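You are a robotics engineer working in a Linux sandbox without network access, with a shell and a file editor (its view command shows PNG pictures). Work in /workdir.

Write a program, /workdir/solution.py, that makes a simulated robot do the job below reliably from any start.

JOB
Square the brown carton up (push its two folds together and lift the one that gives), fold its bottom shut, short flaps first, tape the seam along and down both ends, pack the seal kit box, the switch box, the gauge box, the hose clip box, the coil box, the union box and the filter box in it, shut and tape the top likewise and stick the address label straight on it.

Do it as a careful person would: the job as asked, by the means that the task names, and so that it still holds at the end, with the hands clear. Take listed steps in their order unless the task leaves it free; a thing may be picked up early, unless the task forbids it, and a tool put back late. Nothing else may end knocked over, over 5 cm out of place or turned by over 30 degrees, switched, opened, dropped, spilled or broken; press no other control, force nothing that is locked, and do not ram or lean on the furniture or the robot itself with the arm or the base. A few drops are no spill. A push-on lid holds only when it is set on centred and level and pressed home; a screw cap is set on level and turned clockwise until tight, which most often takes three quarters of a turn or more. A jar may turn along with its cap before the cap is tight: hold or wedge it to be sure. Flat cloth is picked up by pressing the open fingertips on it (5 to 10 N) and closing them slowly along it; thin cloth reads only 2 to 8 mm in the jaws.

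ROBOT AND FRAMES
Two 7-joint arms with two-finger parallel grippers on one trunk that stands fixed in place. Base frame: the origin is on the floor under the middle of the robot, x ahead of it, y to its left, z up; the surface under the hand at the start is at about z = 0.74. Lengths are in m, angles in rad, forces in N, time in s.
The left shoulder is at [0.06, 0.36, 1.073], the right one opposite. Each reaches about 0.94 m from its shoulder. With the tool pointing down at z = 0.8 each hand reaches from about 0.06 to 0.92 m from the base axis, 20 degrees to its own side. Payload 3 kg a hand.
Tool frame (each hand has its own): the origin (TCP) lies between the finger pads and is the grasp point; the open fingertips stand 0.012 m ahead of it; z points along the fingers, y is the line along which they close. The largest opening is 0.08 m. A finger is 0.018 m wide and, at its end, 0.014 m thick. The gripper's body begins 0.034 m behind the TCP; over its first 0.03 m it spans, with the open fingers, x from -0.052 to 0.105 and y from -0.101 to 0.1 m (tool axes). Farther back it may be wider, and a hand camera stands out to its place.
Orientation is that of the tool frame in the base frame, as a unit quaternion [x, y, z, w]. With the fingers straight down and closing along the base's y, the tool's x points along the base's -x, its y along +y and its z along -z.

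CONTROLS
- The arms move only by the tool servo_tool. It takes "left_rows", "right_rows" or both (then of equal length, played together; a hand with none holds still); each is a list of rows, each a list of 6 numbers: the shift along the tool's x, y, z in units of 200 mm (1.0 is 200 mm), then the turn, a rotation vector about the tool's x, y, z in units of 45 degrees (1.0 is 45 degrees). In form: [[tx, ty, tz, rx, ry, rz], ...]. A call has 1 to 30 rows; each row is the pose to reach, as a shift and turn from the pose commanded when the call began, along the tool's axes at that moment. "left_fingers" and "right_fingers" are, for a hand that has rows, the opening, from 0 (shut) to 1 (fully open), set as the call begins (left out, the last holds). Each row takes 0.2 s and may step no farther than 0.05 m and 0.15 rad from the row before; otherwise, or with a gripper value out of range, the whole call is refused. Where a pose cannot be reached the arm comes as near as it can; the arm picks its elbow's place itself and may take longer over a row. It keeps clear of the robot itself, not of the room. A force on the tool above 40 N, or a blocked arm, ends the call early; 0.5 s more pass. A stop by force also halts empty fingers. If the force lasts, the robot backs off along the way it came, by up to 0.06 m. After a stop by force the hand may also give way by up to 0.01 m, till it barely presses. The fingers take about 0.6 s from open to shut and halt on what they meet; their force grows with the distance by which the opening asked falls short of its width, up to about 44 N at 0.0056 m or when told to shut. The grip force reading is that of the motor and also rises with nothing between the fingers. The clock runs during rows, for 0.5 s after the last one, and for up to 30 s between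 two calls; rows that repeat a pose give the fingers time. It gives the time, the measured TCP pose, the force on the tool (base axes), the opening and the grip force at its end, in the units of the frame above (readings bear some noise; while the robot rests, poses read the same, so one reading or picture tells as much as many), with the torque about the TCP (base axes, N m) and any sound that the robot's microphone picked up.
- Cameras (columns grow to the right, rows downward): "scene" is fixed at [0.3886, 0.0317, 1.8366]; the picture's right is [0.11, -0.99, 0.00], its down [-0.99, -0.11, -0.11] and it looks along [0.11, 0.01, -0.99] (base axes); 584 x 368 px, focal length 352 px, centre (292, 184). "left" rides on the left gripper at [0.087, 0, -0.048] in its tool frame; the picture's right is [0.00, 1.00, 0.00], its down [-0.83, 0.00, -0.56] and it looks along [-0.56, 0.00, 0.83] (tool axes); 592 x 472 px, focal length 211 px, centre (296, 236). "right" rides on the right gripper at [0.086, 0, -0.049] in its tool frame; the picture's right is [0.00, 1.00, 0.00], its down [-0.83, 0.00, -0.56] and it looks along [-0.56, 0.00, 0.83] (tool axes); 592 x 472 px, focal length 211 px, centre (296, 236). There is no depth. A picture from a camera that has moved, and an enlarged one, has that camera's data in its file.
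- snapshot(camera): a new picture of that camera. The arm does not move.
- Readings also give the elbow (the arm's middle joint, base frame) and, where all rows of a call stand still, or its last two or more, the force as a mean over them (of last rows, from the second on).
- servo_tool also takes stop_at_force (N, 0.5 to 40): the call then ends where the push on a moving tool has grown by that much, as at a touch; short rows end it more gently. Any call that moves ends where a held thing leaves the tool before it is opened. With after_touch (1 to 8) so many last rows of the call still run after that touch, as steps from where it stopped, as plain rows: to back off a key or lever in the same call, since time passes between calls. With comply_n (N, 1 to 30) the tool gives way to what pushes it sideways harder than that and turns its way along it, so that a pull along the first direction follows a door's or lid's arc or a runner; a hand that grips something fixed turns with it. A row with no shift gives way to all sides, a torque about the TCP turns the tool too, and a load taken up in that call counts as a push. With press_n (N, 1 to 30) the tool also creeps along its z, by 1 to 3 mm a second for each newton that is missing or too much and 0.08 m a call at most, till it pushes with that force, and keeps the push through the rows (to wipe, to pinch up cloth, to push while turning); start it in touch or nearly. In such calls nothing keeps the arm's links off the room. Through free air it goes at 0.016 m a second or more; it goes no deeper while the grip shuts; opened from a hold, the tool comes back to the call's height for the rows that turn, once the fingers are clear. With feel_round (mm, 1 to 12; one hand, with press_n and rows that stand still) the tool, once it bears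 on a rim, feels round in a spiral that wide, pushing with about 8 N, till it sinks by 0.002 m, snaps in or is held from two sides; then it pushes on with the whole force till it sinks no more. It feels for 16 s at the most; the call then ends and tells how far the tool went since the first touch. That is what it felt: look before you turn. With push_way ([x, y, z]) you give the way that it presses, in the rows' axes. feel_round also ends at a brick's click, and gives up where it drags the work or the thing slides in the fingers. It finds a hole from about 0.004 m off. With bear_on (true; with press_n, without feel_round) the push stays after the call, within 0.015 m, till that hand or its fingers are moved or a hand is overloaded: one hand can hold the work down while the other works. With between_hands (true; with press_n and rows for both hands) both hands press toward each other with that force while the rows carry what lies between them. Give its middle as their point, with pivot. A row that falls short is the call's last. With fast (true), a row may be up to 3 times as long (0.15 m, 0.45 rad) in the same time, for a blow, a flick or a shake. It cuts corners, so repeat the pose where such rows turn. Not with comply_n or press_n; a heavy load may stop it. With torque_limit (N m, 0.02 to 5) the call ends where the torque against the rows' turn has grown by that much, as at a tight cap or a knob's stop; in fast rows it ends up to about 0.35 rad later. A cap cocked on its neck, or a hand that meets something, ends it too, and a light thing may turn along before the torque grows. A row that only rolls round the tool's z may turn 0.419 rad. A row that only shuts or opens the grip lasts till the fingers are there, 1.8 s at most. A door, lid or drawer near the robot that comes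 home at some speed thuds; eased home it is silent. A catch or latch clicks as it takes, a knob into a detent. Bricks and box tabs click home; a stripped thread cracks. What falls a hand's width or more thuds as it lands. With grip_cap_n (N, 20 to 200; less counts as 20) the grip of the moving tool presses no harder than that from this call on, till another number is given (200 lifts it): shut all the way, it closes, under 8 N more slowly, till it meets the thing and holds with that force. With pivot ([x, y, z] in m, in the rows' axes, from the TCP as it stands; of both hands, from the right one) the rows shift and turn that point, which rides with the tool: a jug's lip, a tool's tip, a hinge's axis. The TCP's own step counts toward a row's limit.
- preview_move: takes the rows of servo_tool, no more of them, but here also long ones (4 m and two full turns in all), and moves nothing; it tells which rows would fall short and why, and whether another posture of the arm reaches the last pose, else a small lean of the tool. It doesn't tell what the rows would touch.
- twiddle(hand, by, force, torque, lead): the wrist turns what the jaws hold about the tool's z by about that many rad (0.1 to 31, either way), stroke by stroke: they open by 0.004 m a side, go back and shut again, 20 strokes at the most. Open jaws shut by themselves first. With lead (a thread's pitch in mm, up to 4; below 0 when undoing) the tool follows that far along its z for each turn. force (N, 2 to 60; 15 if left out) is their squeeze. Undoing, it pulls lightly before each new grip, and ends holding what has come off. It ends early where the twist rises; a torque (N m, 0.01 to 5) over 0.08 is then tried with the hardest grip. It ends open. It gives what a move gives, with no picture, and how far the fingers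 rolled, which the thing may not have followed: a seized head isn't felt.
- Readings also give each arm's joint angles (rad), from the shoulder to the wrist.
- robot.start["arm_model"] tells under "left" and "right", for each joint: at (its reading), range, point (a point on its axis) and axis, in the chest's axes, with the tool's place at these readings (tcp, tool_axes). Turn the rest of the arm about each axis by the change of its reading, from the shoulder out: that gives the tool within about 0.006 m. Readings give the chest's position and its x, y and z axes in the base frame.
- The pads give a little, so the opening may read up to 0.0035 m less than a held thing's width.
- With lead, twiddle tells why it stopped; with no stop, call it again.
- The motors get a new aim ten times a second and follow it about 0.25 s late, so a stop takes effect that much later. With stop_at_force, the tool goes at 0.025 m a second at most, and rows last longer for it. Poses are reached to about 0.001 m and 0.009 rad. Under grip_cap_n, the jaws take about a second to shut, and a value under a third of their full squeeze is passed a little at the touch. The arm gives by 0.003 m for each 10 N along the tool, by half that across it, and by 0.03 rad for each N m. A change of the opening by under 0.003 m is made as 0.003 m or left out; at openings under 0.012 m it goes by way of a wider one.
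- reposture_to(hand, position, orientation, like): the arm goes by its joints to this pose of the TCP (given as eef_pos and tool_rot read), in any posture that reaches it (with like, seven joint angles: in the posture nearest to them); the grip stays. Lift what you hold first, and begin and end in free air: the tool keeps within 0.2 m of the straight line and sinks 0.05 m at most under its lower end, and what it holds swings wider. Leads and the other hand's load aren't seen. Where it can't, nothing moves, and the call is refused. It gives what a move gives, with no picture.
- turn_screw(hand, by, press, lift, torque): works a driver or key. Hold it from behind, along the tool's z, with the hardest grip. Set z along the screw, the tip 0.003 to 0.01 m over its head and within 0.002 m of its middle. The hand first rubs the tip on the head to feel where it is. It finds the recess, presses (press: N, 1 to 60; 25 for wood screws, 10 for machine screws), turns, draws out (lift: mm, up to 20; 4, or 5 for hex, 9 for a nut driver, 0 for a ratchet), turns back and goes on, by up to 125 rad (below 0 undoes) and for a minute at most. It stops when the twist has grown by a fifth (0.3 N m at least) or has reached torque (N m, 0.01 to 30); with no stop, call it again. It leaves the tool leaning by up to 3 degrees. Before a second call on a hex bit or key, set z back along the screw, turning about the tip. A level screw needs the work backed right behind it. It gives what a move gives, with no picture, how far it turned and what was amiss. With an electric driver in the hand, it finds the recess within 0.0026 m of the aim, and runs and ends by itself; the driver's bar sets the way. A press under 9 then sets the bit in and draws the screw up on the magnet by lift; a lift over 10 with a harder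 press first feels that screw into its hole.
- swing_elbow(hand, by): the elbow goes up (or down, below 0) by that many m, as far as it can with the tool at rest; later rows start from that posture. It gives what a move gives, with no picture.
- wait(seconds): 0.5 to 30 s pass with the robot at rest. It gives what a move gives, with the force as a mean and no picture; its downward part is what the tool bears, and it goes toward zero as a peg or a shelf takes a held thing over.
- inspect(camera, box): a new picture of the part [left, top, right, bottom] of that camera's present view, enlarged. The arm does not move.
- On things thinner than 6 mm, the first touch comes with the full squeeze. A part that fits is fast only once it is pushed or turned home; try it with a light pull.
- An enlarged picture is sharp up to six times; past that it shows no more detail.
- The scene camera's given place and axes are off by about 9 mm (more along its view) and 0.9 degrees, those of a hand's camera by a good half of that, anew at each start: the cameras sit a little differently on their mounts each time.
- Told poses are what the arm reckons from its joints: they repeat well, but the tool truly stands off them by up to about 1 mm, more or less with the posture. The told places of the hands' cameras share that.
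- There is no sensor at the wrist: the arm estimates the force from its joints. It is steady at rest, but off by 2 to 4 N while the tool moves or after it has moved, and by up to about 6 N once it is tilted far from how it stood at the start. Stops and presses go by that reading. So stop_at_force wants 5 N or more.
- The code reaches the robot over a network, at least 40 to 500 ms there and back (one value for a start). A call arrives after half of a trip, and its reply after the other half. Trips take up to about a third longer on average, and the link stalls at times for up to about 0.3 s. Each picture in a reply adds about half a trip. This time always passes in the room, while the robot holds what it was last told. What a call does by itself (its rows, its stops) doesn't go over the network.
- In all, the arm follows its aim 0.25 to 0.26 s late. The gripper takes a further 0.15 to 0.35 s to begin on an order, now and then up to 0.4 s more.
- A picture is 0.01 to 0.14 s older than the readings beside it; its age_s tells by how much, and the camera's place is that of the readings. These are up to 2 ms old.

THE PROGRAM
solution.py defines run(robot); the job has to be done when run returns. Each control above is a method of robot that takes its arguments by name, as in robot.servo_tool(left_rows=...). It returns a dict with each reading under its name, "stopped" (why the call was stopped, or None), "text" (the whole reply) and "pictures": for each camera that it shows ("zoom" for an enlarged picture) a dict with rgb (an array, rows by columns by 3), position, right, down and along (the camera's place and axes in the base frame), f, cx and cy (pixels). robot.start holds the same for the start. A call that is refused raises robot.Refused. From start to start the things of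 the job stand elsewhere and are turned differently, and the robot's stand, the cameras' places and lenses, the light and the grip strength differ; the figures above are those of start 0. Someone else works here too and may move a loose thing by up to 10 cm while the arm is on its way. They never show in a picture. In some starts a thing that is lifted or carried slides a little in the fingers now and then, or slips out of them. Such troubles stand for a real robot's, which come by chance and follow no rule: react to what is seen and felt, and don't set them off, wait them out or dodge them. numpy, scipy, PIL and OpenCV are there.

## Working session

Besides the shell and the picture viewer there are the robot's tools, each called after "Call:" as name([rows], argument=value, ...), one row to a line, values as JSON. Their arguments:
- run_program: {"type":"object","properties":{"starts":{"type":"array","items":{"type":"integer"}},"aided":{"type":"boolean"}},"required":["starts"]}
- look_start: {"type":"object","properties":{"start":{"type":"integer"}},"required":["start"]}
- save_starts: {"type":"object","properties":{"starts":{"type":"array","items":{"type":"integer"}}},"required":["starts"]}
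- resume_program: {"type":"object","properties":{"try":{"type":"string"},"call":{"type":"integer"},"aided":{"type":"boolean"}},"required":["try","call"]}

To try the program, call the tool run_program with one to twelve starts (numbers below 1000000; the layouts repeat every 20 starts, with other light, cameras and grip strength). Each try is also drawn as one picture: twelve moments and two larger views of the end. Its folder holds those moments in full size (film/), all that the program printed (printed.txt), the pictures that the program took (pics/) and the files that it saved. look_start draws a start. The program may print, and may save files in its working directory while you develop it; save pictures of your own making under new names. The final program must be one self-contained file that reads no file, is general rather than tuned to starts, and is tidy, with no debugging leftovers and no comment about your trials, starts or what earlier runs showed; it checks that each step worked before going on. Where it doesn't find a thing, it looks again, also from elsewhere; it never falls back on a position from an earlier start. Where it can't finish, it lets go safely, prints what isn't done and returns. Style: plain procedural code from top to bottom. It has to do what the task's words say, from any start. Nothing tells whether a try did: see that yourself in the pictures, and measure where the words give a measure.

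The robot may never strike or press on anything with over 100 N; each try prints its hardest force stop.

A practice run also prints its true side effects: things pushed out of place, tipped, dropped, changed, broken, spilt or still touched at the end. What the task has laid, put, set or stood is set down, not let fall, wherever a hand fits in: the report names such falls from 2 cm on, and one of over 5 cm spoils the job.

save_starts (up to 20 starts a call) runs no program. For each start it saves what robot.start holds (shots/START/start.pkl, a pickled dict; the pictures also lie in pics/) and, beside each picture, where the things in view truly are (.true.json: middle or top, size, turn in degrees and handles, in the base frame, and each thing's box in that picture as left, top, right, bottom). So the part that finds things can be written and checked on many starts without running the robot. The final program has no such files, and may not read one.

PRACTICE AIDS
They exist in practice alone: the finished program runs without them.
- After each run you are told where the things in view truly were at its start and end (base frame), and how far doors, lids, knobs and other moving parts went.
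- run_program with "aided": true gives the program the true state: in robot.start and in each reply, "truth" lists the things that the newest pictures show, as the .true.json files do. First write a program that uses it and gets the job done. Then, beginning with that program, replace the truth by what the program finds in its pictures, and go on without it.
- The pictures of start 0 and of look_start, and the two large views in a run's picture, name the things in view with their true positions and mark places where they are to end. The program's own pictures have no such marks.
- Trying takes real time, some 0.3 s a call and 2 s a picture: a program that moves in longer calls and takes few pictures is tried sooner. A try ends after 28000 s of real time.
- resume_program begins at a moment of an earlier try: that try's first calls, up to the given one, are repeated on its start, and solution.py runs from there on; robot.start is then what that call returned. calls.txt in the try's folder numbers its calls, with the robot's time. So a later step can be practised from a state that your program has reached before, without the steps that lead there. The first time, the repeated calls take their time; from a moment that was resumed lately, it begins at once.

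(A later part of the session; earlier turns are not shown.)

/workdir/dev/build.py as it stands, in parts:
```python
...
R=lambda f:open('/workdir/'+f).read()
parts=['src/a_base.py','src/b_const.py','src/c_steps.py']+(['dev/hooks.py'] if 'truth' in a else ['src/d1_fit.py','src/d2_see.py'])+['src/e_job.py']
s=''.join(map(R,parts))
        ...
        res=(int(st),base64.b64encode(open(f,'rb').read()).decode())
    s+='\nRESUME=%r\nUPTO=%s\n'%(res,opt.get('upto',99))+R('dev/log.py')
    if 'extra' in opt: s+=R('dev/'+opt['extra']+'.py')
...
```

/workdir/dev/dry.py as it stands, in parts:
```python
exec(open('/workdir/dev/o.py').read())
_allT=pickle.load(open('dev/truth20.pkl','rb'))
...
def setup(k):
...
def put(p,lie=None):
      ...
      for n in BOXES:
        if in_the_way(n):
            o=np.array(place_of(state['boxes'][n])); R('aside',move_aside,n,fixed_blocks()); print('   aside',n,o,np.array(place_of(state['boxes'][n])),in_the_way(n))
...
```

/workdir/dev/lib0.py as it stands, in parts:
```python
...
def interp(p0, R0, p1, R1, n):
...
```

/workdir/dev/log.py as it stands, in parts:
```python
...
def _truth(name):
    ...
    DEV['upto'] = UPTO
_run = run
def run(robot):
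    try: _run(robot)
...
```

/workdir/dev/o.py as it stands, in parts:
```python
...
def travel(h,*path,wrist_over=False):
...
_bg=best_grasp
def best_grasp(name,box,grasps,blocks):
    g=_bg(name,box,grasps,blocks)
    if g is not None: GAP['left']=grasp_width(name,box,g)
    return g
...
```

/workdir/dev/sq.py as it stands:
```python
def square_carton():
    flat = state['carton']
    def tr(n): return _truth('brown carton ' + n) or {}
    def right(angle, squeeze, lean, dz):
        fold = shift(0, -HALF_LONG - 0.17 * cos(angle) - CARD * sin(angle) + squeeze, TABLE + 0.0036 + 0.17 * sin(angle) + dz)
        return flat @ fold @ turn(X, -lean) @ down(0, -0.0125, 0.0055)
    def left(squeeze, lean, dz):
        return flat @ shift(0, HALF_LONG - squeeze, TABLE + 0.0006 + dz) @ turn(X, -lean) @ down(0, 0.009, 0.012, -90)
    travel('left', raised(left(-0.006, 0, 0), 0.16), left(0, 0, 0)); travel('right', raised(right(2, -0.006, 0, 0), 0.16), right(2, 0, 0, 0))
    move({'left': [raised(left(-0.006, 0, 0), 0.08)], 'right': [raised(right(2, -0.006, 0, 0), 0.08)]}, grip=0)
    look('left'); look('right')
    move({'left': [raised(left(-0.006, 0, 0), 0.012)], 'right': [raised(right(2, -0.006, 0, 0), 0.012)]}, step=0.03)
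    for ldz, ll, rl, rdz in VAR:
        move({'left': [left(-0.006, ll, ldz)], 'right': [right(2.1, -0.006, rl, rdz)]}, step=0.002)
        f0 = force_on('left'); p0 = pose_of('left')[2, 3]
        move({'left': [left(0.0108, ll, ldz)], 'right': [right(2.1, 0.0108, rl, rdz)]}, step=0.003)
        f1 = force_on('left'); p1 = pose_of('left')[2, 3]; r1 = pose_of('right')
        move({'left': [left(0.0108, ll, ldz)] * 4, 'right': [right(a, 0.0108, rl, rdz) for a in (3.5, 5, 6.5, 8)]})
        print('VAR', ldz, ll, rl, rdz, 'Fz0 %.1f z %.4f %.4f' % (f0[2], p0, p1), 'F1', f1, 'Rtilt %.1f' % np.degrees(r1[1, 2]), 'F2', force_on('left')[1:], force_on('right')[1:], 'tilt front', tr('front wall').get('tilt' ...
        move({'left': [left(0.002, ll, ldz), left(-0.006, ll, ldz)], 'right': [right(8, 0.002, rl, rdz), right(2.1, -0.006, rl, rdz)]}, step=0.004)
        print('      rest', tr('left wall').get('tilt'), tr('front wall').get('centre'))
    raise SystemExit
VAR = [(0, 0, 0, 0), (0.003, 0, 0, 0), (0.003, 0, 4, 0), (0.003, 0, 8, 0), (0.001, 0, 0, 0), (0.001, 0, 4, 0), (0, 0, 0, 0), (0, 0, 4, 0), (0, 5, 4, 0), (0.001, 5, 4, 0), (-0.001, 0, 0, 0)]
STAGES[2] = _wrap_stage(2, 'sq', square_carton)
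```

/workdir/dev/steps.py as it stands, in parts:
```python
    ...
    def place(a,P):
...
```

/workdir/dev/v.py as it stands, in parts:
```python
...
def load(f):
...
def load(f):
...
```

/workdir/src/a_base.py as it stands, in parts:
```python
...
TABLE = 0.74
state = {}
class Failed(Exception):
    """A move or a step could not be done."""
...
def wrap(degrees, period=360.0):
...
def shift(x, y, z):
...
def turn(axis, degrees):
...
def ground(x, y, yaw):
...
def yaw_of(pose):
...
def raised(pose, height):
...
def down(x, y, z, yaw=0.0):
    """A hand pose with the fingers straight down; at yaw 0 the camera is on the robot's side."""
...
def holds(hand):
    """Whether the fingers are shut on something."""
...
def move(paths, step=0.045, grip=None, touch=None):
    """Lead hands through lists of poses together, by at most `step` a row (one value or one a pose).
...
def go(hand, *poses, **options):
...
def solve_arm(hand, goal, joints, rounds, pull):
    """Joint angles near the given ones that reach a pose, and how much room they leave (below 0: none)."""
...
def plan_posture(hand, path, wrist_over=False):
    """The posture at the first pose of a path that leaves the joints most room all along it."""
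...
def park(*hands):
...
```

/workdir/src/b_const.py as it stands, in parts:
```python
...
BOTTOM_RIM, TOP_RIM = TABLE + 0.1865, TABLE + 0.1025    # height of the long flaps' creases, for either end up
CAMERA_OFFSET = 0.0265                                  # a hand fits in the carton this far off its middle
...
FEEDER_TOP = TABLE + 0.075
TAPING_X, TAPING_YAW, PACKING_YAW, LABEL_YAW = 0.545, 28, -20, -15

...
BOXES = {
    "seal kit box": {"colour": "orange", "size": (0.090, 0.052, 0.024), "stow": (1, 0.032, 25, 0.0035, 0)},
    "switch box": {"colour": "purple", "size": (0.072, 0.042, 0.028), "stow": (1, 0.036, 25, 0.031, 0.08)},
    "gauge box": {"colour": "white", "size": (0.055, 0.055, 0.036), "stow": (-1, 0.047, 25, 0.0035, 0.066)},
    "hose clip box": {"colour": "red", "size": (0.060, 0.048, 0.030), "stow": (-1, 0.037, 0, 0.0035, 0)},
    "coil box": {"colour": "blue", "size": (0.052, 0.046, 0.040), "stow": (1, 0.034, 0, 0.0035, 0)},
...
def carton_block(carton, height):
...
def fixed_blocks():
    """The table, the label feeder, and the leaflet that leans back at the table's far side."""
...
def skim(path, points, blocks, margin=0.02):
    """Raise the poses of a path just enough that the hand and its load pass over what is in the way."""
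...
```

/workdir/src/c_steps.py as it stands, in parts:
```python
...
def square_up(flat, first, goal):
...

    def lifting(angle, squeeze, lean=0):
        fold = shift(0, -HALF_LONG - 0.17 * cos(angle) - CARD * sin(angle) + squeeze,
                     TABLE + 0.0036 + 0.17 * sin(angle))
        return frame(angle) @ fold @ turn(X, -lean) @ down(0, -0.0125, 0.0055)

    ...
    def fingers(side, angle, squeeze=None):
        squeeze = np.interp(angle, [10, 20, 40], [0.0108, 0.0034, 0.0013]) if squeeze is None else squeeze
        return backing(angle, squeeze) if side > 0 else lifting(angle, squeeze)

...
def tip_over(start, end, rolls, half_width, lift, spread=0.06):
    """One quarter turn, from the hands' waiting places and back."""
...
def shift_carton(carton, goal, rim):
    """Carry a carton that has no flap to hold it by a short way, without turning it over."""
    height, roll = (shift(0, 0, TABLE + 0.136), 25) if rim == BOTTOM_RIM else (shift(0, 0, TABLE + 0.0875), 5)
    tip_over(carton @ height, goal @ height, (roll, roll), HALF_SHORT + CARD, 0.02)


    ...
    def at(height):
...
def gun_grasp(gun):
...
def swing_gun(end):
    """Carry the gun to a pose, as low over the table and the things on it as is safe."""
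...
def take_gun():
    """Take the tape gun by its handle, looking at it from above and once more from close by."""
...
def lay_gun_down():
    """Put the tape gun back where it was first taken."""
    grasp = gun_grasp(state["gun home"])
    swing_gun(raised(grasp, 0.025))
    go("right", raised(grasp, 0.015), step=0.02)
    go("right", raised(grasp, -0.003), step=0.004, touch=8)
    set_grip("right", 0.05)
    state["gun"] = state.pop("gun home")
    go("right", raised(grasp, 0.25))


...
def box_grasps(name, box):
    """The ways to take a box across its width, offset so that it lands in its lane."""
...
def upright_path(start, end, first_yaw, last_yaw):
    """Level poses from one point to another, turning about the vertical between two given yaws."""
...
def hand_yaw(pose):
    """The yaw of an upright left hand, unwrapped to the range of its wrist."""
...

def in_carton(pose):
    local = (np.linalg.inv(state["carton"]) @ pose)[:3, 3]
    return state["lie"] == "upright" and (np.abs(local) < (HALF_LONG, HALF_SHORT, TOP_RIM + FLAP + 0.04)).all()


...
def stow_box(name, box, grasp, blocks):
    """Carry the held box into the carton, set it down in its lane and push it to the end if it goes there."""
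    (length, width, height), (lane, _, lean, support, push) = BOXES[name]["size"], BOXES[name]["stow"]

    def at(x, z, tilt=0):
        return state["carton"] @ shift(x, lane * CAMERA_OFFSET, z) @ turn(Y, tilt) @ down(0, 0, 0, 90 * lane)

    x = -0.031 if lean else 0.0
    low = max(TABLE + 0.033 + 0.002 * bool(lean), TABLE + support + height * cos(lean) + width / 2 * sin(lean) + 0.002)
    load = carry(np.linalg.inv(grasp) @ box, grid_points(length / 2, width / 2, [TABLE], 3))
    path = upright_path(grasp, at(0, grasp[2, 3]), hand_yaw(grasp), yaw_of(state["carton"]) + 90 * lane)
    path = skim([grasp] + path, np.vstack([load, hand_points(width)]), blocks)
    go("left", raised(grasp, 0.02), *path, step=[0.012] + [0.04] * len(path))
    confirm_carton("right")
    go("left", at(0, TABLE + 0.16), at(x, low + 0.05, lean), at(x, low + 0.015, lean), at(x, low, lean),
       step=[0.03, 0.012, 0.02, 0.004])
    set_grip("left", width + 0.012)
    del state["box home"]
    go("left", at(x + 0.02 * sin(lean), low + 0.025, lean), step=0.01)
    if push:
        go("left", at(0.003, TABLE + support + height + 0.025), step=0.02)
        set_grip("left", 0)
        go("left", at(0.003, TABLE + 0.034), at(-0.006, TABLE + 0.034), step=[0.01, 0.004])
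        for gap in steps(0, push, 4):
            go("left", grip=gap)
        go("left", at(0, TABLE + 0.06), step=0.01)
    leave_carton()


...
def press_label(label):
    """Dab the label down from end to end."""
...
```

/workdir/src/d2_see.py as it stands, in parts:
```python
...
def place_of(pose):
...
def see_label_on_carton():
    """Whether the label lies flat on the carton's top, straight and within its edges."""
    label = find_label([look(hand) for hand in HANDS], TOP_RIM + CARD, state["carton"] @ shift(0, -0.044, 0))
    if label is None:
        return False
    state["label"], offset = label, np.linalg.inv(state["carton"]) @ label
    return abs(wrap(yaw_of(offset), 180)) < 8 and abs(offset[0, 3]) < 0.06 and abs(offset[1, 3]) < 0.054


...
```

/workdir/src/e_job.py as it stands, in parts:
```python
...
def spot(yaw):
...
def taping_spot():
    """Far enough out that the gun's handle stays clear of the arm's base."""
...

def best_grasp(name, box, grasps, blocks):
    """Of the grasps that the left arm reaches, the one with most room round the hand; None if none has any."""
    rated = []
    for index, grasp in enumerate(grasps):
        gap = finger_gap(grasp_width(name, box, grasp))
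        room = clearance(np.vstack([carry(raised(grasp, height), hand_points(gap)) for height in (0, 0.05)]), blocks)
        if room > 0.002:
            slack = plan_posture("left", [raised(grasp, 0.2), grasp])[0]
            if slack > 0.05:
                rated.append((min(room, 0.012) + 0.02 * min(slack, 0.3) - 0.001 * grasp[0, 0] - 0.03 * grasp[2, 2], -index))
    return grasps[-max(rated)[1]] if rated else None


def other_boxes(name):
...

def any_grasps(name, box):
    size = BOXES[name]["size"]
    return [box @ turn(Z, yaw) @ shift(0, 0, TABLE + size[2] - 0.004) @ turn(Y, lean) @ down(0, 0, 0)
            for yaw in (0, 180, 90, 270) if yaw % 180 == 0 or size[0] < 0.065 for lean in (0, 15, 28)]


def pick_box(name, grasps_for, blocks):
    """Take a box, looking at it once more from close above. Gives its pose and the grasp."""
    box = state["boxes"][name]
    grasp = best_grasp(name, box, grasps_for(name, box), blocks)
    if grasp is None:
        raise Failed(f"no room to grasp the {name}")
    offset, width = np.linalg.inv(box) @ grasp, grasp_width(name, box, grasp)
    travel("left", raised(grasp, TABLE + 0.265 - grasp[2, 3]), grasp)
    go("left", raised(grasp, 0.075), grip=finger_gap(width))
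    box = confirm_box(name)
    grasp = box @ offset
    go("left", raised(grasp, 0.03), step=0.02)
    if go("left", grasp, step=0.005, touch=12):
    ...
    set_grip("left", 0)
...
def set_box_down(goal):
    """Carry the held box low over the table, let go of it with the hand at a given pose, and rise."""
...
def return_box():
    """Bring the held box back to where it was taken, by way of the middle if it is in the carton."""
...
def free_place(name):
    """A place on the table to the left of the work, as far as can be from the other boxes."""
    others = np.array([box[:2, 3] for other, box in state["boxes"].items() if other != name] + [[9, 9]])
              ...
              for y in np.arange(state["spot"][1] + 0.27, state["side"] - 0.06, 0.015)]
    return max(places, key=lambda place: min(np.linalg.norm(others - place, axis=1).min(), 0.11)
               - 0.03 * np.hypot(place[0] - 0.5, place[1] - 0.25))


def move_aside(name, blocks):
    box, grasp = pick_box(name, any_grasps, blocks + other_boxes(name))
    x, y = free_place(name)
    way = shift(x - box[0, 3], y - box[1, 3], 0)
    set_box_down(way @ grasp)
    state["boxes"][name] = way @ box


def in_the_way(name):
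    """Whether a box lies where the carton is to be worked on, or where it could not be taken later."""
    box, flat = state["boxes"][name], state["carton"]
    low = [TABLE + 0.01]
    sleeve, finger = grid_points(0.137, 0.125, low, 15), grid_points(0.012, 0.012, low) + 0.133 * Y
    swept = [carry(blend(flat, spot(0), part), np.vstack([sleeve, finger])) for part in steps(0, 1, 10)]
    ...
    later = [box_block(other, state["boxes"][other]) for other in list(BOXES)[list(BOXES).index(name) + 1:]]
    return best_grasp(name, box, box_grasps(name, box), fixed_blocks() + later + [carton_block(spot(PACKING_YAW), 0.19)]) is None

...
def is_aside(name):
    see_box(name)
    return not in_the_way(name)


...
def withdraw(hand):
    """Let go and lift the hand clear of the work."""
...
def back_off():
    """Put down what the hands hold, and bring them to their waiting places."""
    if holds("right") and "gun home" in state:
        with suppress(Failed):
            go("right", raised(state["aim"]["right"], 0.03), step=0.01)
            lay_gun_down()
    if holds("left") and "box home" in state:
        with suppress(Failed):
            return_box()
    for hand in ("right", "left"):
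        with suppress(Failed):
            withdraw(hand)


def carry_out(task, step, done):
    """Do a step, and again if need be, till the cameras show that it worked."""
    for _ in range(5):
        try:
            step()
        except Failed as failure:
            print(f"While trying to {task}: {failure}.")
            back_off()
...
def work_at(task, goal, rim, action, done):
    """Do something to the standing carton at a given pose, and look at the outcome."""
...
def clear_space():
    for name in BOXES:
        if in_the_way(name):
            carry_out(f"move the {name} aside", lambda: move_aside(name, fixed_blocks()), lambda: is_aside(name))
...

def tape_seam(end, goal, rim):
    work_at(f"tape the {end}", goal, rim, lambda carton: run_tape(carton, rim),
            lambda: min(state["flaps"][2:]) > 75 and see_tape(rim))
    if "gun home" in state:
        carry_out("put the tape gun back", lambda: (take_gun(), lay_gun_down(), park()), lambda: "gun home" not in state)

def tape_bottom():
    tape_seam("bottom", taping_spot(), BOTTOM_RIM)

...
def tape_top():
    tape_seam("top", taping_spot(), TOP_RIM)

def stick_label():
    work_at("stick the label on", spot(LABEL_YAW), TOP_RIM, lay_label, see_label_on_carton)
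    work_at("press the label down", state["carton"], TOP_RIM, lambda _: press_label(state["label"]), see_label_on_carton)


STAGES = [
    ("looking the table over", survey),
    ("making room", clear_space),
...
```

Call:
resume_program(try="076_start6", call=26, aided=true)

```text
start 6: the program ran to its end; ended at 117 s after 50 calls; force stops 0; side effects: pk gun is still touched; picture: runs/077_start6/film.png
truly, at the start (base frame, m): brown carton middle [0.56, -0.015, 0.742], turned -90.0 degrees; seal kit box middle [0.486, 0.382, 0.752], turned 154.0 degrees; brown carton inside top [0.515, -0.015, 0.828], turned -90.0 degrees; switch box middle [0.606, 0.164, 0.754], turned -69.0 degrees; gauge box middle [0.777, 0.327, 0.758], turned 170.0 degrees; hose clip box middle [0.631, 0.281, 0.755], turned 81.0 degrees; coil box middle [0.767, 0.029, 0.76], turned 60.0 degrees; union box middle [0.738, 0.112, 0.753], turned 97.0 degrees; filter box middle [0.439, 0.289, 0.759], turned 90.0 degrees; address label middle [0.79, -0.3, 0.815], turned -90.0 degrees; brown carton back top flap middle [0.654, -0.185, 0.752], turned to 0.0 degrees (shut 90.0, open 0.0); brown carton back wall middle [0.56, -0.185, 0.752], turned to 178.0 degrees (shut 90.0, open 0.0); brown carton back bottom flap middle [0.466, -0.185, 0.752], turned to 0.0 degrees (shut 90.0, open 0.0); label feeder middle [0.816, -0.3, 0.777], turned -90.0 degrees; blue tape gun middle [0.579, -0.453, 0.769], turned 5.0 degrees; brown carton front top flap middle [0.654, -0.015, 0.742], turned to 0.0 degrees (shut 90.0, open 0.0)
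truly, at the end (base frame, m): brown carton middle [0.559, -0.016, 0.742], turned -90.0 degrees; seal kit box middle [0.486, 0.382, 0.752], turned 154.0 degrees; brown carton inside top [0.515, -0.016, 0.828], turned -90.0 degrees; switch box middle [0.606, 0.164, 0.754], turned -69.0 degrees; gauge box middle [0.777, 0.327, 0.758], turned 170.0 degrees; hose clip box middle [0.631, 0.281, 0.755], turned 81.0 degrees; coil box middle [0.767, 0.029, 0.76], turned 60.0 degrees; union box middle [0.738, 0.112, 0.753], turned 97.0 degrees; filter box middle [0.439, 0.289, 0.759], turned 90.0 degrees; address label middle [0.79, -0.3, 0.815], turned -90.0 degrees; brown carton left wall middle [0.559, 0.02, 0.749], turned to 2.0 degrees (shut 90.0, open 0.0); brown carton right wall middle [0.56, -0.221, 0.745], turned to 2.0 degrees (shut 90.0, open 0.0); brown carton left top flap middle [0.649, 0.02, 0.749], turned to 0.1 degrees (shut 90.0, open 0.0); brown carton left bottom flap middle [0.469, 0.019, 0.749], turned to 0.1 degrees (shut 90.0, open 0.0); blue tape gun middle [0.584, -0.458, 0.769], turned 5.0 degrees; brown carton right bottom flap middle [0.471, -0.221, 0.745], turned to -0.0 degrees (shut 90.0, open 0.0)
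truly, parts that move: brown carton back top flap turns from 90 (shut) to 0 (open) degrees: 0 at the start, 0 to 0 on the way, 0 at the end; brown carton back wall turns from 90 (shut) to 0 (open) degrees: 178 at the start, 172 to 178 on the way, 172 at the end; brown carton back bottom flap turns from 90 (shut) to 0 (open) degrees: 0 at the start, 0 to 0 on the way, 0 at the end; brown carton front top flap turns from 90 (shut) to 0 (open) degrees: 0 at the start, 0 to 0 on the way, 0 at the end; brown carton front bottom flap turns from 90 (shut) to 0 (open) degrees: 0 at the start, 0 to 0 on the way, 0 at the end; brown carton left bottom flap turns from 90 (shut) to 0 (open) degrees: 0 at the start, 0 to 0.1 on the way, 0.1 at the end; brown carton left wall turns from 90 (shut) to 0 (open) degrees: 2 at the start, 2 to 8 on the way, 2 at the end; brown carton left top flap turns from 90 (shut) to 0 (open) degrees: 0 at the start, 0 to 0.1 on the way, 0.1 at the end
== stage 2 sq: call 26 t=35
VAR 0 0 0 0 Fz0 -0.3 z 0.7533 0.7528 F1 [ 0.6 22.7  1.9] Rtilt -0.9 F2 [23.2  2. ] [-20.7   1.3] tilt front None left None right None
      rest None None
VAR 0.003 0 0 0 Fz0 -3.0 z 0.7556 0.7558 F1 [-1.3 22.8  2.2] Rtilt -1.0 F2 [22.2  2.2] [-20.    1.7] tilt front None left None right None
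      rest None None
VAR 0.003 0 4 0 Fz0 -1.3 z 0.7556 0.7559 F1 [-1.8 23.4  3.1] Rtilt -4.6 F2 [23.7  3.1] [-21.8   0.4] tilt front None left None right None
      rest None None
VAR 0.003 0 8 0 Fz0 -1.0 z 0.7556 0.7559 F1 [ 0.4 20.6  3.3] Rtilt -8.6 F2 [21.3  2.7] [-20.3   2.2] tilt front None left None right None
      rest None None
VAR 0.001 0 0 0 Fz0 -1.0 z 0.7538 0.7543 F1 [-2.  19.9  2.2] Rtilt -0.8 F2 [20.2  1.9] [-20.3  -0.1] tilt front None left None right None
      rest None None
VAR 0.001 0 4 0 Fz0 -2.6 z 0.7541 0.7542 F1 [-1.3 22.1  1.7] Rtilt -4.6 F2 [23.5  1.6] [-20.3   1.1] tilt front None left None right None
      rest None None
VAR 0 0 0 0 Fz0 -0.3 z 0.7530 0.7525 F1 [-0.3 22.   1.6] Rtilt -0.7 F2 [22.3  1.6] [-20.9   1. ] tilt front None left None right None
      rest None None
VAR 0 0 4 0 Fz0 -2.5 z 0.7527 0.7527 F1 [-1.1 23.5  1.9] Rtilt -4.7 F2 [24.1  2.3] [-22.5   2.8] tilt front None left None right None
      rest None None
VAR 0 5 4 0 Fz0 2.8 z 0.7534 0.7533 F1 [-2.7 23.4  5.7] Rtilt -4.7 F2 [24.7  6. ] [-22.1   0.6] tilt front None left None right None
      rest None None
VAR 0.001 5 4 0 Fz0 -0.9 z 0.7533 0.7535 F1 [-2.6 22.   2.2] Rtilt -4.7 F2 [22.2  1.7] [-21.8   0.1] tilt front None left None right None
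      rest None None
VAR -0.001 0 0 0 Fz0 1.7 z 0.7528 0.7528 F1 [-0.4 23.5  5.7] Rtilt -0.5 F2 [23.2  5.4] [-21.7  -1.1] tilt front None left None right None
      rest None None
== end: call 76 t=117
```

```bash
cd /workdir && python3 - <<'EOF'
import pickle,glob
for f in sorted(glob.glob('runs/077_start6/v*.pkl')):
    d=pickle.load(open(f,'rb')); print(f,[t['name'][-16:] for t in d['truth']])
print([t for t in d['truth'] if 'wall' in t['name'] or t['name']=='brown carton'])
EOF
ls runs/077_start6 runs/077_start6/film
```

```text
runs/077_start6/v030_stage_left.pkl ['brown carton', 'seal kit box', 'wn carton inside', 'switch box', 'gauge box', 'hose clip box', 'coil box', 'union box', 'filter box', 'address label', 'carton left wall', 'blue tape gun', 'on left top flap', 'left bottom flap', 'carton back wall', 'n front top flap']
runs/077_start6/v031_stage_right.pkl ['brown carton', 'seal kit box', 'wn carton inside', 'switch box', 'gauge box', 'hose clip box', 'coil box', 'union box', 'filter box', 'address label', 'carton left wall', 'arton right wall', 'blue tape gun', 'on left top flap', 'left bottom flap', 'carton back wall']
[{'name': 'brown carton', 'centre': [0.56, -0.015, 0.742], 'size': [0.24, 0.101, 0.004], 'yaw': -90.0, 'tilt': 0, 'foot_top_z': [0.74, 0.743]}, {'name': 'brown carton left wall', 'centre': [0.56, 0.02, 0.749], 'moves': 'turns', 'axis': [-1.0, 0.0, 0.0], 'pivot': [0.56, -0.065, 0.75], 'now': 2.0, 'shut_open': [90.0, 0.0]}, {'name': 'brown carton right wall', 'centre': [0.56, -0.22, 0.745], 'moves': 'turns', 'axis': [-1.0, 0.0, 0.0], 'pivot': [0.56, -0.135, 0.743], 'now': 2.0, 'shut_open': [90.0, 0.0]}, {'name': 'brown carton back wall', 'centre': [0.56, -0.185, 0.752], 'moves': 'turns', 'axis': [-1.0, 0.0, 0.0], 'pivot': [0.56, -0.305, 0.75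], 'now': 178.0, 'shut_open': [90.0, 0.0]}]
runs/077_start6:
calls.txt
film
film.png
pics
printed.txt
solution.py
state2.pkl
v030_stage_left.pkl
v031_stage_right.pkl

runs/077_start6/film:
00_0s.png
01_11s.png
02_22s.png
03_27s.png
04_40s.png
05_50s.png
06_63s.png
07_77s.png
08_91s.png
09_97s.png
10_110s.png
11_117s.png
```

```bash
cd /workdir && python3 - <<'EOF'
s=open('dev/sq.py').read()
a=s.index("        print('VAR'"); b=s.index("        move({'left': [left(0.002")
s=s[:a]+"        print('VAR', ldz, ll, rl, rdz, 'z %.4f' % p1, 'F1', f1[1:], 'rack', tr('left wall').get('now'), _truth('brown carton')['tilt'], 'gun', _truth('blue tape gun')['centre'][:2])\n"+s[b:]
s=s.replace("        print('      rest', tr('left wall').get('tilt'), tr('front wall').get('centre'))\n","")
s=s.replace("(0, 5, 4, 0), (0.001, 5, 4, 0), (-0.001, 0, 0, 0)]","(0, 5, 4, 0), (0.001, 5, 4, 0), (-0.001, 0, 0, 0), (0.002,0,4,0.002), (0.002,0,0,0.002), (0.002,-4,4,0)]")
open('dev/sq.py','w').write(s)
EOF
python3 dev/build.py from=076:2 extra=sq
```

```text
resume 076_start6 call 26
```

Call:
resume_program(try="076_start6", call=26, aided=true)

```text
start 6: the program ran to its end; ended at 102 s after 40 calls; force stops 1, the hardest at 40 N; side effects: none; picture: runs/078_start6/film.png
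truly, at the start (base frame, m): brown carton middle [0.56, -0.015, 0.742], turned -90.0 degrees; seal kit box middle [0.486, 0.382, 0.752], turned 154.0 degrees; brown carton inside top [0.515, -0.015, 0.828], turned -90.0 degrees; switch box middle [0.606, 0.164, 0.754], turned -69.0 degrees; gauge box middle [0.777, 0.327, 0.758], turned 170.0 degrees; hose clip box middle [0.631, 0.281, 0.755], turned 81.0 degrees; coil box middle [0.767, 0.029, 0.76], turned 60.0 degrees; union box middle [0.738, 0.112, 0.753], turned 97.0 degrees; filter box middle [0.439, 0.289, 0.759], turned 90.0 degrees; address label middle [0.79, -0.3, 0.815], turned -90.0 degrees; brown carton back top flap middle [0.654, -0.185, 0.752], turned to 0.0 degrees (shut 90.0, open 0.0); brown carton back wall middle [0.56, -0.185, 0.752], turned to 178.0 degrees (shut 90.0, open 0.0); brown carton back bottom flap middle [0.466, -0.185, 0.752], turned to 0.0 degrees (shut 90.0, open 0.0); label feeder middle [0.816, -0.3, 0.777], turned -90.0 degrees; blue tape gun middle [0.579, -0.453, 0.769], turned 5.0 degrees; brown carton front top flap middle [0.654, -0.015, 0.742], turned to 0.0 degrees (shut 90.0, open 0.0)
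truly, at the end (base frame, m): brown carton middle [0.56, -0.014, 0.742], turned -90.0 degrees; seal kit box middle [0.486, 0.382, 0.752], turned 154.0 degrees; brown carton inside top [0.515, -0.014, 0.828], turned -90.0 degrees; switch box middle [0.606, 0.164, 0.754], turned -69.0 degrees; gauge box middle [0.777, 0.327, 0.758], turned 170.0 degrees; hose clip box middle [0.631, 0.281, 0.755], turned 81.0 degrees; coil box middle [0.767, 0.029, 0.76], turned 60.0 degrees; union box middle [0.738, 0.112, 0.753], turned 97.0 degrees; filter box middle [0.439, 0.289, 0.759], turned 90.0 degrees; address label middle [0.79, -0.3, 0.815], turned -90.0 degrees; brown carton left wall middle [0.56, 0.021, 0.749], turned to 2.0 degrees (shut 90.0, open 0.0); brown carton right wall middle [0.559, -0.219, 0.745], turned to 2.0 degrees (shut 90.0, open 0.0); brown carton left top flap middle [0.65, 0.021, 0.749], turned to 0.1 degrees (shut 90.0, open 0.0); brown carton left bottom flap middle [0.47, 0.022, 0.749], turned to 0.1 degrees (shut 90.0, open 0.0); brown carton right top flap middle [0.649, -0.22, 0.745], turned to -0.0 degrees (shut 90.0, open 0.0); brown carton back wall middle [0.559, -0.184, 0.752], turned to 178.0 degrees (shut 90.0, open 0.0)
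truly, parts that move: brown carton back top flap turns from 90 (shut) to 0 (open) degrees: 0 at the start, 0 to 0 on the way, 0 at the end; brown carton back wall turns from 90 (shut) to 0 (open) degrees: 178 at the start, 172 to 178 on the way, 178 at the end; brown carton back bottom flap turns from 90 (shut) to 0 (open) degrees: 0 at the start, 0 to 0 on the way, 0 at the end; brown carton front top flap turns from 90 (shut) to 0 (open) degrees: 0 at the start, 0 to 0 on the way, 0 at the end; brown carton left wall turns from 90 (shut) to 0 (open) degrees: 2 at the start, 2 to 8 on the way, 2 at the end; brown carton left top flap turns from 90 (shut) to 0 (open) degrees: 0 at the start, 0 to 0.1 on the way, 0.1 at the end; brown carton left bottom flap turns from 90 (shut) to 0 (open) degrees: 0 at the start, 0 to 0.1 on the way, 0.1 at the end; brown carton front bottom flap turns from 90 (shut) to 0 (open) degrees: 0 at the start, 0 to 0 on the way, 0 at the end
== stage 2 sq: call 26 t=35
VAR 0 0 0 0 z 0.7527 F1 [23.1  5.1] rack 7.7 0 gun [0.579, -0.452]
VAR 0.003 0 0 0 z 0.7553 F1 [22.4  2.8] rack 7.5 0 gun [0.579, -0.452]
VAR 0.003 0 4 0 z 0.7553 F1 [22.7  2.2] rack 7.7 0 gun [0.58, -0.453]
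VAR 0.003 0 8 0 z 0.7551 F1 [20.4  3.7] rack 7.5 0 gun [0.58, -0.453]
VAR 0.001 0 0 0 z 0.7531 F1 [19.7  1.7] rack 7.6 0 gun [0.58, -0.454]
VAR 0.001 0 4 0 z 0.7529 F1 [22.9  2.4] rack 7.7 0 gun [0.581, -0.455]
VAR 0 0 0 0 z 0.7527 F1 [23.3  5. ] rack 7.6 0 gun [0.582, -0.456]
VAR 0 0 4 0 z 0.7529 F1 [24.3  5.7] rack 8.0 0 gun [0.582, -0.456]
      call 66 t=102 servo_tool: stopped in row 4 (left hand): the force on the tool passed its limit at 40 N (the readings are from   L [0.561, 0.117, 0.7539] [0.6, -0.5, 0.3] R [0.561, -0.3195, 0.758] [-2.1, 1.6, -0.7]
Stopped: stopped in row 4 (left hand): the force on the tool passed its limit at 40 N (the readings are from after the stop); the commanded pose is now the measured one. Not done: sq, standing it bottom up, folding the bottom shut, taping the bottom, turning the carton over, packing the boxes, folding the top shut, taping the top, sticking the label on.
== end: call 66 t=102
```

```bash
cd /workdir && python3 - <<'EOF'
def sub(f,*pairs):
    s=open(f).read()
    for a,b in pairs:
        assert s.count(a)==1,(f,a,s.count(a)); s=s.replace(a,b)
    open(f,'w').write(s)
open('dev/ed.py','w').write('''def sub(f,*pairs):
    f='/workdir/'+f; s=open(f).read()
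    for a,b in pairs:
        assert s.count(a)==1,(f,a,s.count(a)); s=s.replace(a,b)
    open(f,'w').write(s)
''')
sub('src/b_const.py',("0.545, 28, -20, -15","0.545, 28, -26, -15"),("}\n\n\n\n# ---","}\n\n\n# ---"))
sub('src/c_steps.py',
("def lifting(angle, squeeze, lean=0):","def lifting(angle, squeeze, lean=8):"),
("        squeeze = np.interp(angle, [10, 20, 40], [0.0108, 0.0034, 0.0013]) if squeeze is None else squeeze\n",
 "        if squeeze is None:\n            squeeze = np.interp(angle, [15, 30, 50, 70], [0.0108, 0.008, 0.004, 0.0013])\n"),
("""    height, roll = (shift(0, 0, TABLE + 0.136), 25) if rim == BOTTOM_RIM else (shift(0, 0, TABLE + 0.0875), 5)
    tip_over(carton @ height,""","""    height, roll = (shift(0, 0, TABLE + 0.136), 25) if rim == BOTTOM_RIM else (shift(0, 0, TABLE + 0.0875), 5)
    within_reach = ground(*carton[:2, 3], np.clip(yaw_of(carton), -33, 33))
    tip_over(within_reach @ height,"""),
('''def in_carton(pose):''','''def way_to_carton(name, grasp):
    """The hand's path, at the height of its grasp, to the box's lane in the carton."""
    lane = BOXES[name]["stow"][0]
    end = state["carton"] @ shift(0, lane * CAMERA_OFFSET, grasp[2, 3])
    return upright_path(grasp, end, hand_yaw(grasp), yaw_of(state["carton"]) + 90 * lane)


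def in_carton(pose):'''),
("""    path = upright_path(grasp, at(0, grasp[2, 3]), hand_yaw(grasp), yaw_of(state["carton"]) + 90 * lane)
    path = skim([grasp] + path, np""","""    path = skim([grasp] + way_to_carton(name, grasp), np"""),
("""    grasp = gun_grasp(state["gun home"])
    swing_gun(raised(grasp, 0.025))
""","""    grasp = gun_grasp(state["gun home"])
    swing_gun(raised(grasp, 0.025))
"""),
)
sub('src/e_job.py',
('''def best_grasp(name, box, grasps, blocks):
    """Of the grasps that the left arm reaches, the one with most room round the hand; None if none has any."""
    rated = []
    for index, grasp in enumerate(grasps):''','''def any_grasps(name, box):
    size = BOXES[name]["size"]
    return [box @ turn(Z, yaw) @ shift(0, 0, TABLE + size[2] - 0.004) @ turn(Y, lean) @ down(0, 0, 0)
            for yaw in (0, 180, 90, 270) if yaw % 180 == 0 or size[0] < 0.065 for lean in (0, 15, 28)]


def reach_path(name, grasp, packing):
    """Poses that the arm has to get to in one posture: over the box, at it, and on to the carton if it is packed."""
    onward = way_to_carton(name, grasp)[::-6][::-1] if packing else []
    return [raised(grasp, TABLE + 0.265 - grasp[2, 3]), grasp] + [raised(pose, 0.15) for pose in onward]


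def best_grasp(name, box, packing, blocks):
    """Of the grasps that the left arm reaches, the one with most room round the hand; None if none has any."""
    grasps, rated = (box_grasps if packing else any_grasps)(name, box), []
    for index, grasp in enumerate(grasps):'''),
('plan_posture("left", [raised(grasp, 0.2), grasp])[0]','plan_posture("left", reach_path(name, grasp, packing))[0]'),
('''def any_grasps(name, box):
    size = BOXES[name]["size"]
    return [box @ turn(Z, yaw) @ shift(0, 0, TABLE + size[2] - 0.004) @ turn(Y, lean) @ down(0, 0, 0)
            for yaw in (0, 180, 90, 270) if yaw % 180 == 0 or size[0] < 0.065 for lean in (0, 15, 28)]


def pick_box(name, grasps_for, blocks):''','def pick_box(name, packing, blocks):'),
("best_grasp(name, box, grasps_for(name, box), blocks)","best_grasp(name, box, packing, blocks)"),
('travel("left", raised(grasp, TABLE + 0.265 - grasp[2, 3]), grasp)','travel("left", *reach_path(name, grasp, packing))'),
('''    """A place on the table to the left of the work, as far as can be from the other boxes."""''',
 '''    """A place for a box to the left of the work, where it is out of the way and far from the other boxes."""'''),
('''    return max(places, key=lambda place: min(np.linalg.norm(others - place, axis=1).min(), 0.11)
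               - 0.03 * np.hypot(place[0] - 0.5, place[1] - 0.25))
''','''    places.sort(key=lambda place: 0.03 * np.hypot(place[0] - 0.5, place[1] - 0.25)
                - min(np.linalg.norm(others - place, axis=1).min(), 0.11))
    poses = [ground(*place, yaw_of(state["boxes"][name])) for place in places[:90:3]]
    return next((pose for pose in poses if not in_the_way(name, pose)), poses[0])
'''),
('''    box, grasp = pick_box(name, any_grasps, blocks + other_boxes(name))
    x, y = free_place(name)
    way = shift(x - box[0, 3], y - box[1, 3], 0)
    set_box_down(way @ grasp)
    state["boxes"][name] = way @ box
''','''    place = free_place(name)
    box, grasp = pick_box(name, False, blocks + other_boxes(name))
    set_box_down(place @ np.linalg.inv(box) @ grasp)
    state["boxes"][name] = place
'''),
('''def in_the_way(name):
    """Whether a box lies where the carton is to be worked on, or where it could not be taken later."""
    box, flat = state["boxes"][name], state["carton"]
    low = [TABLE + 0.01]
''','''def in_the_way(name, box):
    """Whether a box lies where the carton is to be worked on, or where it could not be taken later."""
    flat, low = state["carton"], [TABLE + 0.01]
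'''),
('''    return best_grasp(name, box, box_grasps(name, box), fixed_blocks() + later + [carton_block(spot(PACKING_YAW), 0.19)]) is None''',
 '''    return best_grasp(name, box, True, fixed_blocks() + later + [carton_block(spot(PACKING_YAW), 0.19)]) is None'''),
('''    box = state["boxes"][name]
    if best_grasp(name, box, box_grasps(name, box), blocks + other_boxes(name)) is None:
        move_aside(name, blocks)
    box, grasp = pick_box(name, box_grasps, blocks''','''    if best_grasp(name, state["boxes"][name], True, blocks + other_boxes(name)) is None:
        move_aside(name, blocks)
    box, grasp = pick_box(name, True, blocks'''),
("    return not in_the_way(name)\n",'    return not in_the_way(name, state["boxes"][name])\n'),
("        if in_the_way(name):",'        if in_the_way(name, state["boxes"][name]):'),
('''    if holds("right") and "gun home" in state:
        with suppress(Failed):
            go("right", raised(state["aim"]["right"], 0.03), step=0.01)
            lay_gun_down()
    if holds("left") and "box home" in state:
        with suppress(Failed):
            return_box()
    for hand in ("right", "left"):
        with suppress(Failed):
            withdraw(hand)
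''','''    if holds("right") and "gun home" in state:
        with suppress(Failed):
            go("right", raised(state["aim"]["right"], 0.03), step=0.01)
        with suppress(Failed):
            withdraw("left")
        with suppress(Failed):
            lay_gun_down()
    if holds("right") and "gun home" in state:
        with suppress(Failed):
            grasp = gun_grasp(state["gun home"])
            travel("right", raised(grasp, 0.2), grasp)
            lay_gun_down()
    if holds("left") and "box home" in state:
        with suppress(Failed):
            return_box()
    for hand in ("right", "left"):
        with suppress(Failed):
            withdraw(hand)
'''),
('''def tape_seam(end, goal, rim):
    work_at(f"tape the {end}", goal, rim,''','''def return_gun():
    take_gun()
    lay_gun_down()
    park()


def tape_seam(end, rim):
    work_at(f"tape the {end}", taping_spot(), rim,'''),
('lambda: (take_gun(), lay_gun_down(), park()), lambda','return_gun, lambda'),
('tape_seam("bottom", taping_spot(), BOTTOM_RIM)','tape_seam("bottom", BOTTOM_RIM)'),
('tape_seam("top", taping_spot(), TOP_RIM)','tape_seam("top", TOP_RIM)'),
('''lambda _: press_label(state["label"]), see_label_on_carton)
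''','''lambda _: press_label(state["label"]), see_label_on_carton)
    offset = np.linalg.inv(state["carton"]) @ state["label"]
    if abs(wrap(yaw_of(offset), 180)) > 8 or abs(offset[0, 3]) > 0.06 or abs(offset[1, 3]) > 0.054:
        raise Failed("the label is not straight on the carton")
'''),
('''        except Failed as failure:
            print(f"Stopped: {failure}. Not''','''        except Exception as failure:
            back_off()
            print(f"Stopped: {failure}. Not'''),
)
sub('src/d2_see.py',
('''    """Whether the label lies flat on the carton's top, straight and within its edges."""''','''    """Whether the label lies flat on the carton's top."""'''),
('''    if label is None:
        return False
    state["label"], offset = label, np.linalg.inv(state["carton"]) @ label
    return abs(wrap(yaw_of(offset), 180)) < 8 and abs(offset[0, 3]) < 0.06 and abs(offset[1, 3]) < 0.054
''','''    if label is not None:
        state["label"] = label
    return label is not None
'''))
# way_to_carton uses the packing spot while the carton is not yet upright
sub('src/c_steps.py',('''    lane = BOXES[name]["stow"][0]
    end = state["carton"] @ shift(0, lane * CAMERA_OFFSET, grasp[2, 3])
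    return upright_path(grasp, end, hand_yaw(grasp), yaw_of(state["carton"]) + 90 * lane)''',
'''    lane, carton = BOXES[name]["stow"][0], state["carton"] if state["lie"] == "upright" else spot(PACKING_YAW)
    end = carton @ shift(0, lane * CAMERA_OFFSET, grasp[2, 3])
    return upright_path(grasp, end, hand_yaw(grasp), yaw_of(carton) + 90 * lane)'''))
sub('dev/o.py',("def best_grasp(name,box,grasps,blocks):\n    g=_bg(name,box,grasps,blocks)","def best_grasp(name,box,packing,blocks):\n    g=_bg(name,box,packing,blocks)"))
s=open('dev/dry.py').read().replace("in_the_way(n)","in_the_way(n,state['boxes'][n])"); open('dev/dry.py','w').write(s)
sub('dev/log.py',("_run = run\n","_back_off = back_off\ndef back_off():\n    e = __import__('sys').exc_info()[1]\n    if e is not None and not isinstance(e, Failed): traceback.print_exc(file=__import__('sys').stdout)\n    _back_off()\n_run = run\n"))
EOF
time (timeout 570 python3 dev/dry.py 0 1 2 3 4 5 6 7 8 9 > /tmp/dryA.txt 2>&1 &  timeout 570 python3 dev/dry.py 10 11 12 13 14 15 16 17 18 19 > /tmp/dryB.txt 2>&1; wait); cat /tmp/dryA.txt /tmp/dryB.txt | sed 's/  */ /g; s/ spot.*//' | cut -c1-200 | tr '\n' ' ' | sed 's/layout/\nlayout/g'
```

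```text
layout 0 
layout 1  aside coil box [ 0.33 0.29 -174. ] [ 0.38 0.38 -174. ] False  switch box l (0.05, ('pick_box', 0.31, 0.17, 0.84), array([ 0.5 , -0.12, 0.16, 2.98, 0.07, 0.28, 0.03])) 
layout 2  aside union box [ 0.8 -0.03 -156. ] [ 0.47 0.3 -156. ] False 
layout 3  aside union box [ 0.62 0.15 87. ] [ 0.51 0.33 87. ] False  label r (0.06, ('take_label', 0.74, -0.45, 0.95), array([-0.8 , 0.66, 0.48, 1.84, -1.69, -0.29, -0.56])) 
layout 4 
layout 5  filter box l (0.06, ('pick_box', 0.35, 0.24, 0.85), array([ 0.79, -0.18, -0.49, 2.98, -0.26, 0.33, -2.92])) 
layout 6 
layout 7  aside hose clip box [ 0.79 0.03 -22. ] [ 0.62 0.3 -22. ] False 
layout 8 
layout 9 
layout 10  aside hose clip box [ 0.61 -0.04 -54. ] [ 0.46 0.32 -54. ] False 
layout 11  aside hose clip box [ 0.65 -0.04 90. ] [ 0.56 0.35 90. ] False  seal kit box l (-0.2, ('stow_box', 0.46, -0.14, 0.78), array([ 2.86, -1.33, -2. , 1.51, -0.94, 1.43, 2.08])) 
layout 12 
layout 13  aside seal kit box [ 0.31 0.32 115. ] [ 0.38 0.15 115. ] False 
layout 14 
layout 15 
layout 16 
layout 17 
layout 18  seal kit box l (-0.17, ('stow_box', 0.46, -0.11, 0.83), array([ 2.86, -1.14, -2.04, 1.61, -0.77, 1.4 , 2.08])) 
layout 19  aside hose clip box [ 0.77 -0.05 43. ] [ 0.45 0.2 43. ] False 
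real	3m21.658s
user	6m7.241s
sys	0m0.333s
```

```bash
cd /workdir && python3 - <<'EOF'
exec(open('dev/ed.py').read())
sub('src/e_job.py',('''            slack = plan_posture("left", reach_path(name, grasp, packing))[0]
            if slack > 0.05:''','''            slack, joints = plan_posture("left", reach_path(name, grasp, packing))
            if slack > 0.05 and abs(joints[2]) < 1.1:'''))
EOF
(timeout 570 python3 dev/dry.py 11 1 10 > /tmp/dryA.txt 2>&1 &  timeout 570 python3 dev/dry.py 18 13 5 > /tmp/dryB.txt 2>&1; wait); cat /tmp/dryA.txt /tmp/dryB.txt | sed 's/  */ /g; s/ spot.*//' | cut -c1-200 | tr '\n' ' ' | sed 's/layout/\nlayout/g'; python3 dev/build.py
```

```text
layout 11  aside hose clip box [ 0.65 -0.04 90. ] [ 0.56 0.35 90. ] False  seal kit box l (-0.2, ('stow_box', 0.46, -0.14, 0.78), array([ 2.86, -1.33, -2. , 1.51, -0.94, 1.43, 2.08])) 
layout 1  aside coil box [ 0.33 0.29 -174. ] [ 0.38 0.38 -174. ] False  switch box l (0.05, ('pick_box', 0.31, 0.17, 0.84), array([ 0.5 , -0.12, 0.16, 2.98, 0.07, 0.28, 0.03])) 
layout 10  aside hose clip box [ 0.61 -0.04 -54. ] [ 0.46 0.32 -54. ] False 
layout 18 
layout 13  aside seal kit box [ 0.31 0.32 115. ] [ 0.38 0.15 115. ] False 
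layout 5  filter box l (0.06, ('pick_box', 0.35, 0.24, 0.85), array([ 0.79, -0.18, -0.49, 2.98, -0.26, 0.33, -2.92])) 
```

```bash
cd /workdir && cat > /tmp/t.py <<'EOF'
import sys; sys.argv=sys.argv[:1]
exec(open('/workdir/dev/dry.py').read())
setup(11); put(spot(PACKING_YAW),'upright'); n='seal kit box'; b=state['boxes'][n]; print(place_of(b))
for g in box_grasps(n,b):
    P=reach_path(n,g,True); print(hand_yaw(g),[round(hand_yaw(p)) for p in P],plan_posture('left',P))
g=best_grasp(n,b,True,fixed_blocks()); P=reach_path(n,g,True); q=plan_posture('left',P)[1]
for p in [P[0],g]+[raised(p,0.03) for p in way_to_carton(n,g)]:
    q,r=solve_arm('left',p,q,8,0.1); print(p[:3,3],round(hand_yaw(p)),q,round(r,2))
EOF
python3 /tmp/t.py
```

```text
[np.float64(0.348), np.float64(0.323), np.float64(-45.0)]
-45.0 [-45, -45, -29, 2, 33, 64] (np.float64(-0.028164324312510466), array([ 0.09, -0.8 ,  0.03,  2.95,  0.03,  0.99, -0.69]))
-225.0 [-225, -225, -217, -170, -123, -77, -30, 17, 64] (np.float64(0.07442843471684712), array([ 0.98, -1.07, -0.85,  2.87, -0.77,  1.26, -3.16]))
[0.35 0.32 1.  ] -225 [ 1.   -1.09 -0.87  2.86 -0.78  1.28 -3.15] 0.17
[0.35 0.32 0.76] -225 [ 1.82 -0.63 -2.1   2.81 -1.62  0.53 -2.69] 0.22
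[0.36 0.31 0.79] -217 [ 1.62 -0.72 -1.86  2.85 -1.52  0.68 -2.62] 0.18
[0.36 0.29 0.79] -209 [ 1.64 -0.82 -1.85  2.83 -1.55  0.78 -2.44] 0.2
[0.36 0.28 0.79] -202 [ 1.67 -0.9  -1.84  2.82 -1.57  0.85 -2.27] 0.22
[0.37 0.27 0.79] -194 [ 1.71 -0.95 -1.84  2.8  -1.58  0.9  -2.1 ] 0.24
[0.37 0.25 0.79] -186 [ 1.75 -1.   -1.84  2.77 -1.58  0.95 -1.94] 0.26
[0.37 0.24 0.79] -178 [ 1.8  -1.03 -1.83  2.75 -1.59  0.98 -1.77] 0.28
[0.38 0.23 0.79] -170 [ 1.84 -1.07 -1.83  2.73 -1.59  1.01 -1.61] 0.31
[0.38 0.22 0.79] -163 [ 1.89 -1.1  -1.83  2.7  -1.59  1.03 -1.45] 0.33
[0.39 0.2  0.79] -155 [ 1.93 -1.12 -1.83  2.68 -1.59  1.06 -1.29] 0.36
[0.39 0.19 0.79] -147 [ 1.98 -1.15 -1.83  2.65 -1.59  1.08 -1.13] 0.38
[0.39 0.18 0.79] -139 [ 2.02 -1.17 -1.83  2.63 -1.59  1.1  -0.97] 0.41
[0.4  0.16 0.79] -131 [ 2.07 -1.19 -1.83  2.6  -1.58  1.12 -0.82] 0.44
[0.4  0.15 0.79] -123 [ 2.11 -1.22 -1.83  2.57 -1.58  1.14 -0.66] 0.45
[0.4  0.14 0.79] -116 [ 2.15 -1.24 -1.82  2.54 -1.58  1.15 -0.51] 0.45
[0.41 0.13 0.79] -108 [ 2.19 -1.26 -1.82  2.51 -1.58  1.17 -0.36] 0.45
[0.41 0.11 0.79] -100 [ 2.23 -1.28 -1.82  2.48 -1.58  1.19 -0.21] 0.45
[0.42 0.1  0.79] -92 [ 2.27 -1.3  -1.82  2.44 -1.58  1.2  -0.07] 0.43
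[0.42 0.09 0.79] -84 [ 2.31 -1.32 -1.82  2.41 -1.58  1.22  0.08] 0.41
[0.42 0.08 0.79] -77 [ 2.35 -1.33 -1.81  2.38 -1.58  1.23  0.22] 0.39
[0.43 0.06 0.79] -69 [ 2.39 -1.35 -1.81  2.34 -1.58  1.25  0.37] 0.38
[0.43 0.05 0.79] -61 [ 2.43 -1.37 -1.81  2.31 -1.57  1.26  0.51] 0.36
[0.43 0.04 0.79] -53 [ 2.47 -1.38 -1.8   2.27 -1.57  1.27  0.65] 0.34
[0.44 0.02 0.79] -45 [ 2.51 -1.4  -1.8   2.23 -1.57  1.29  0.79] 0.33
[0.44 0.01 0.79] -38 [ 2.55 -1.42 -1.79  2.2  -1.57  1.3   0.93] 0.31
[ 0.45 -0.    0.79] -30 [ 2.59 -1.43 -1.79  2.16 -1.57  1.31  1.07] 0.28
[ 0.45 -0.01  0.79] -22 [ 2.62 -1.45 -1.78  2.12 -1.57  1.32  1.2 ] 0.24
[ 0.45 -0.03  0.79] -14 [ 2.66 -1.46 -1.78  2.08 -1.58  1.34  1.34] 0.2
[ 0.46 -0.04  0.79] -6 [ 2.7  -1.48 -1.77  2.03 -1.58  1.35  1.47] 0.16
[ 0.46 -0.05  0.79] 2 [ 2.74 -1.49 -1.77  1.99 -1.58  1.36  1.6 ] 0.13
[ 0.47 -0.07  0.79] 9 [ 2.77 -1.5  -1.76  1.95 -1.58  1.37  1.74] 0.09
[ 0.47 -0.08  0.79] 17 [ 2.81 -1.52 -1.75  1.9  -1.58  1.38  1.87] 0.05
[ 0.47 -0.09  0.79] 25 [ 2.85 -1.53 -1.75  1.86 -1.58  1.39  2.  ] 0.01
[ 0.48 -0.1   0.79] 33 [ 2.86 -1.55 -1.73  1.81 -1.59  1.41  2.08] -0.02
[ 0.48 -0.12  0.79] 41 [ 2.86 -1.58 -1.72  1.76 -1.61  1.43  2.08] -0.05
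[ 0.48 -0.13  0.79] 48 [ 2.86 -1.61 -1.7   1.72 -1.63  1.45  2.08] -0.09
[ 0.49 -0.14  0.79] 56 [ 2.86 -1.63 -1.68  1.68 -1.64  1.47  2.08] -0.12
[ 0.49 -0.16  0.79] 64 [ 2.86 -1.65 -1.66  1.64 -1.66  1.49  2.08] -0.16
```

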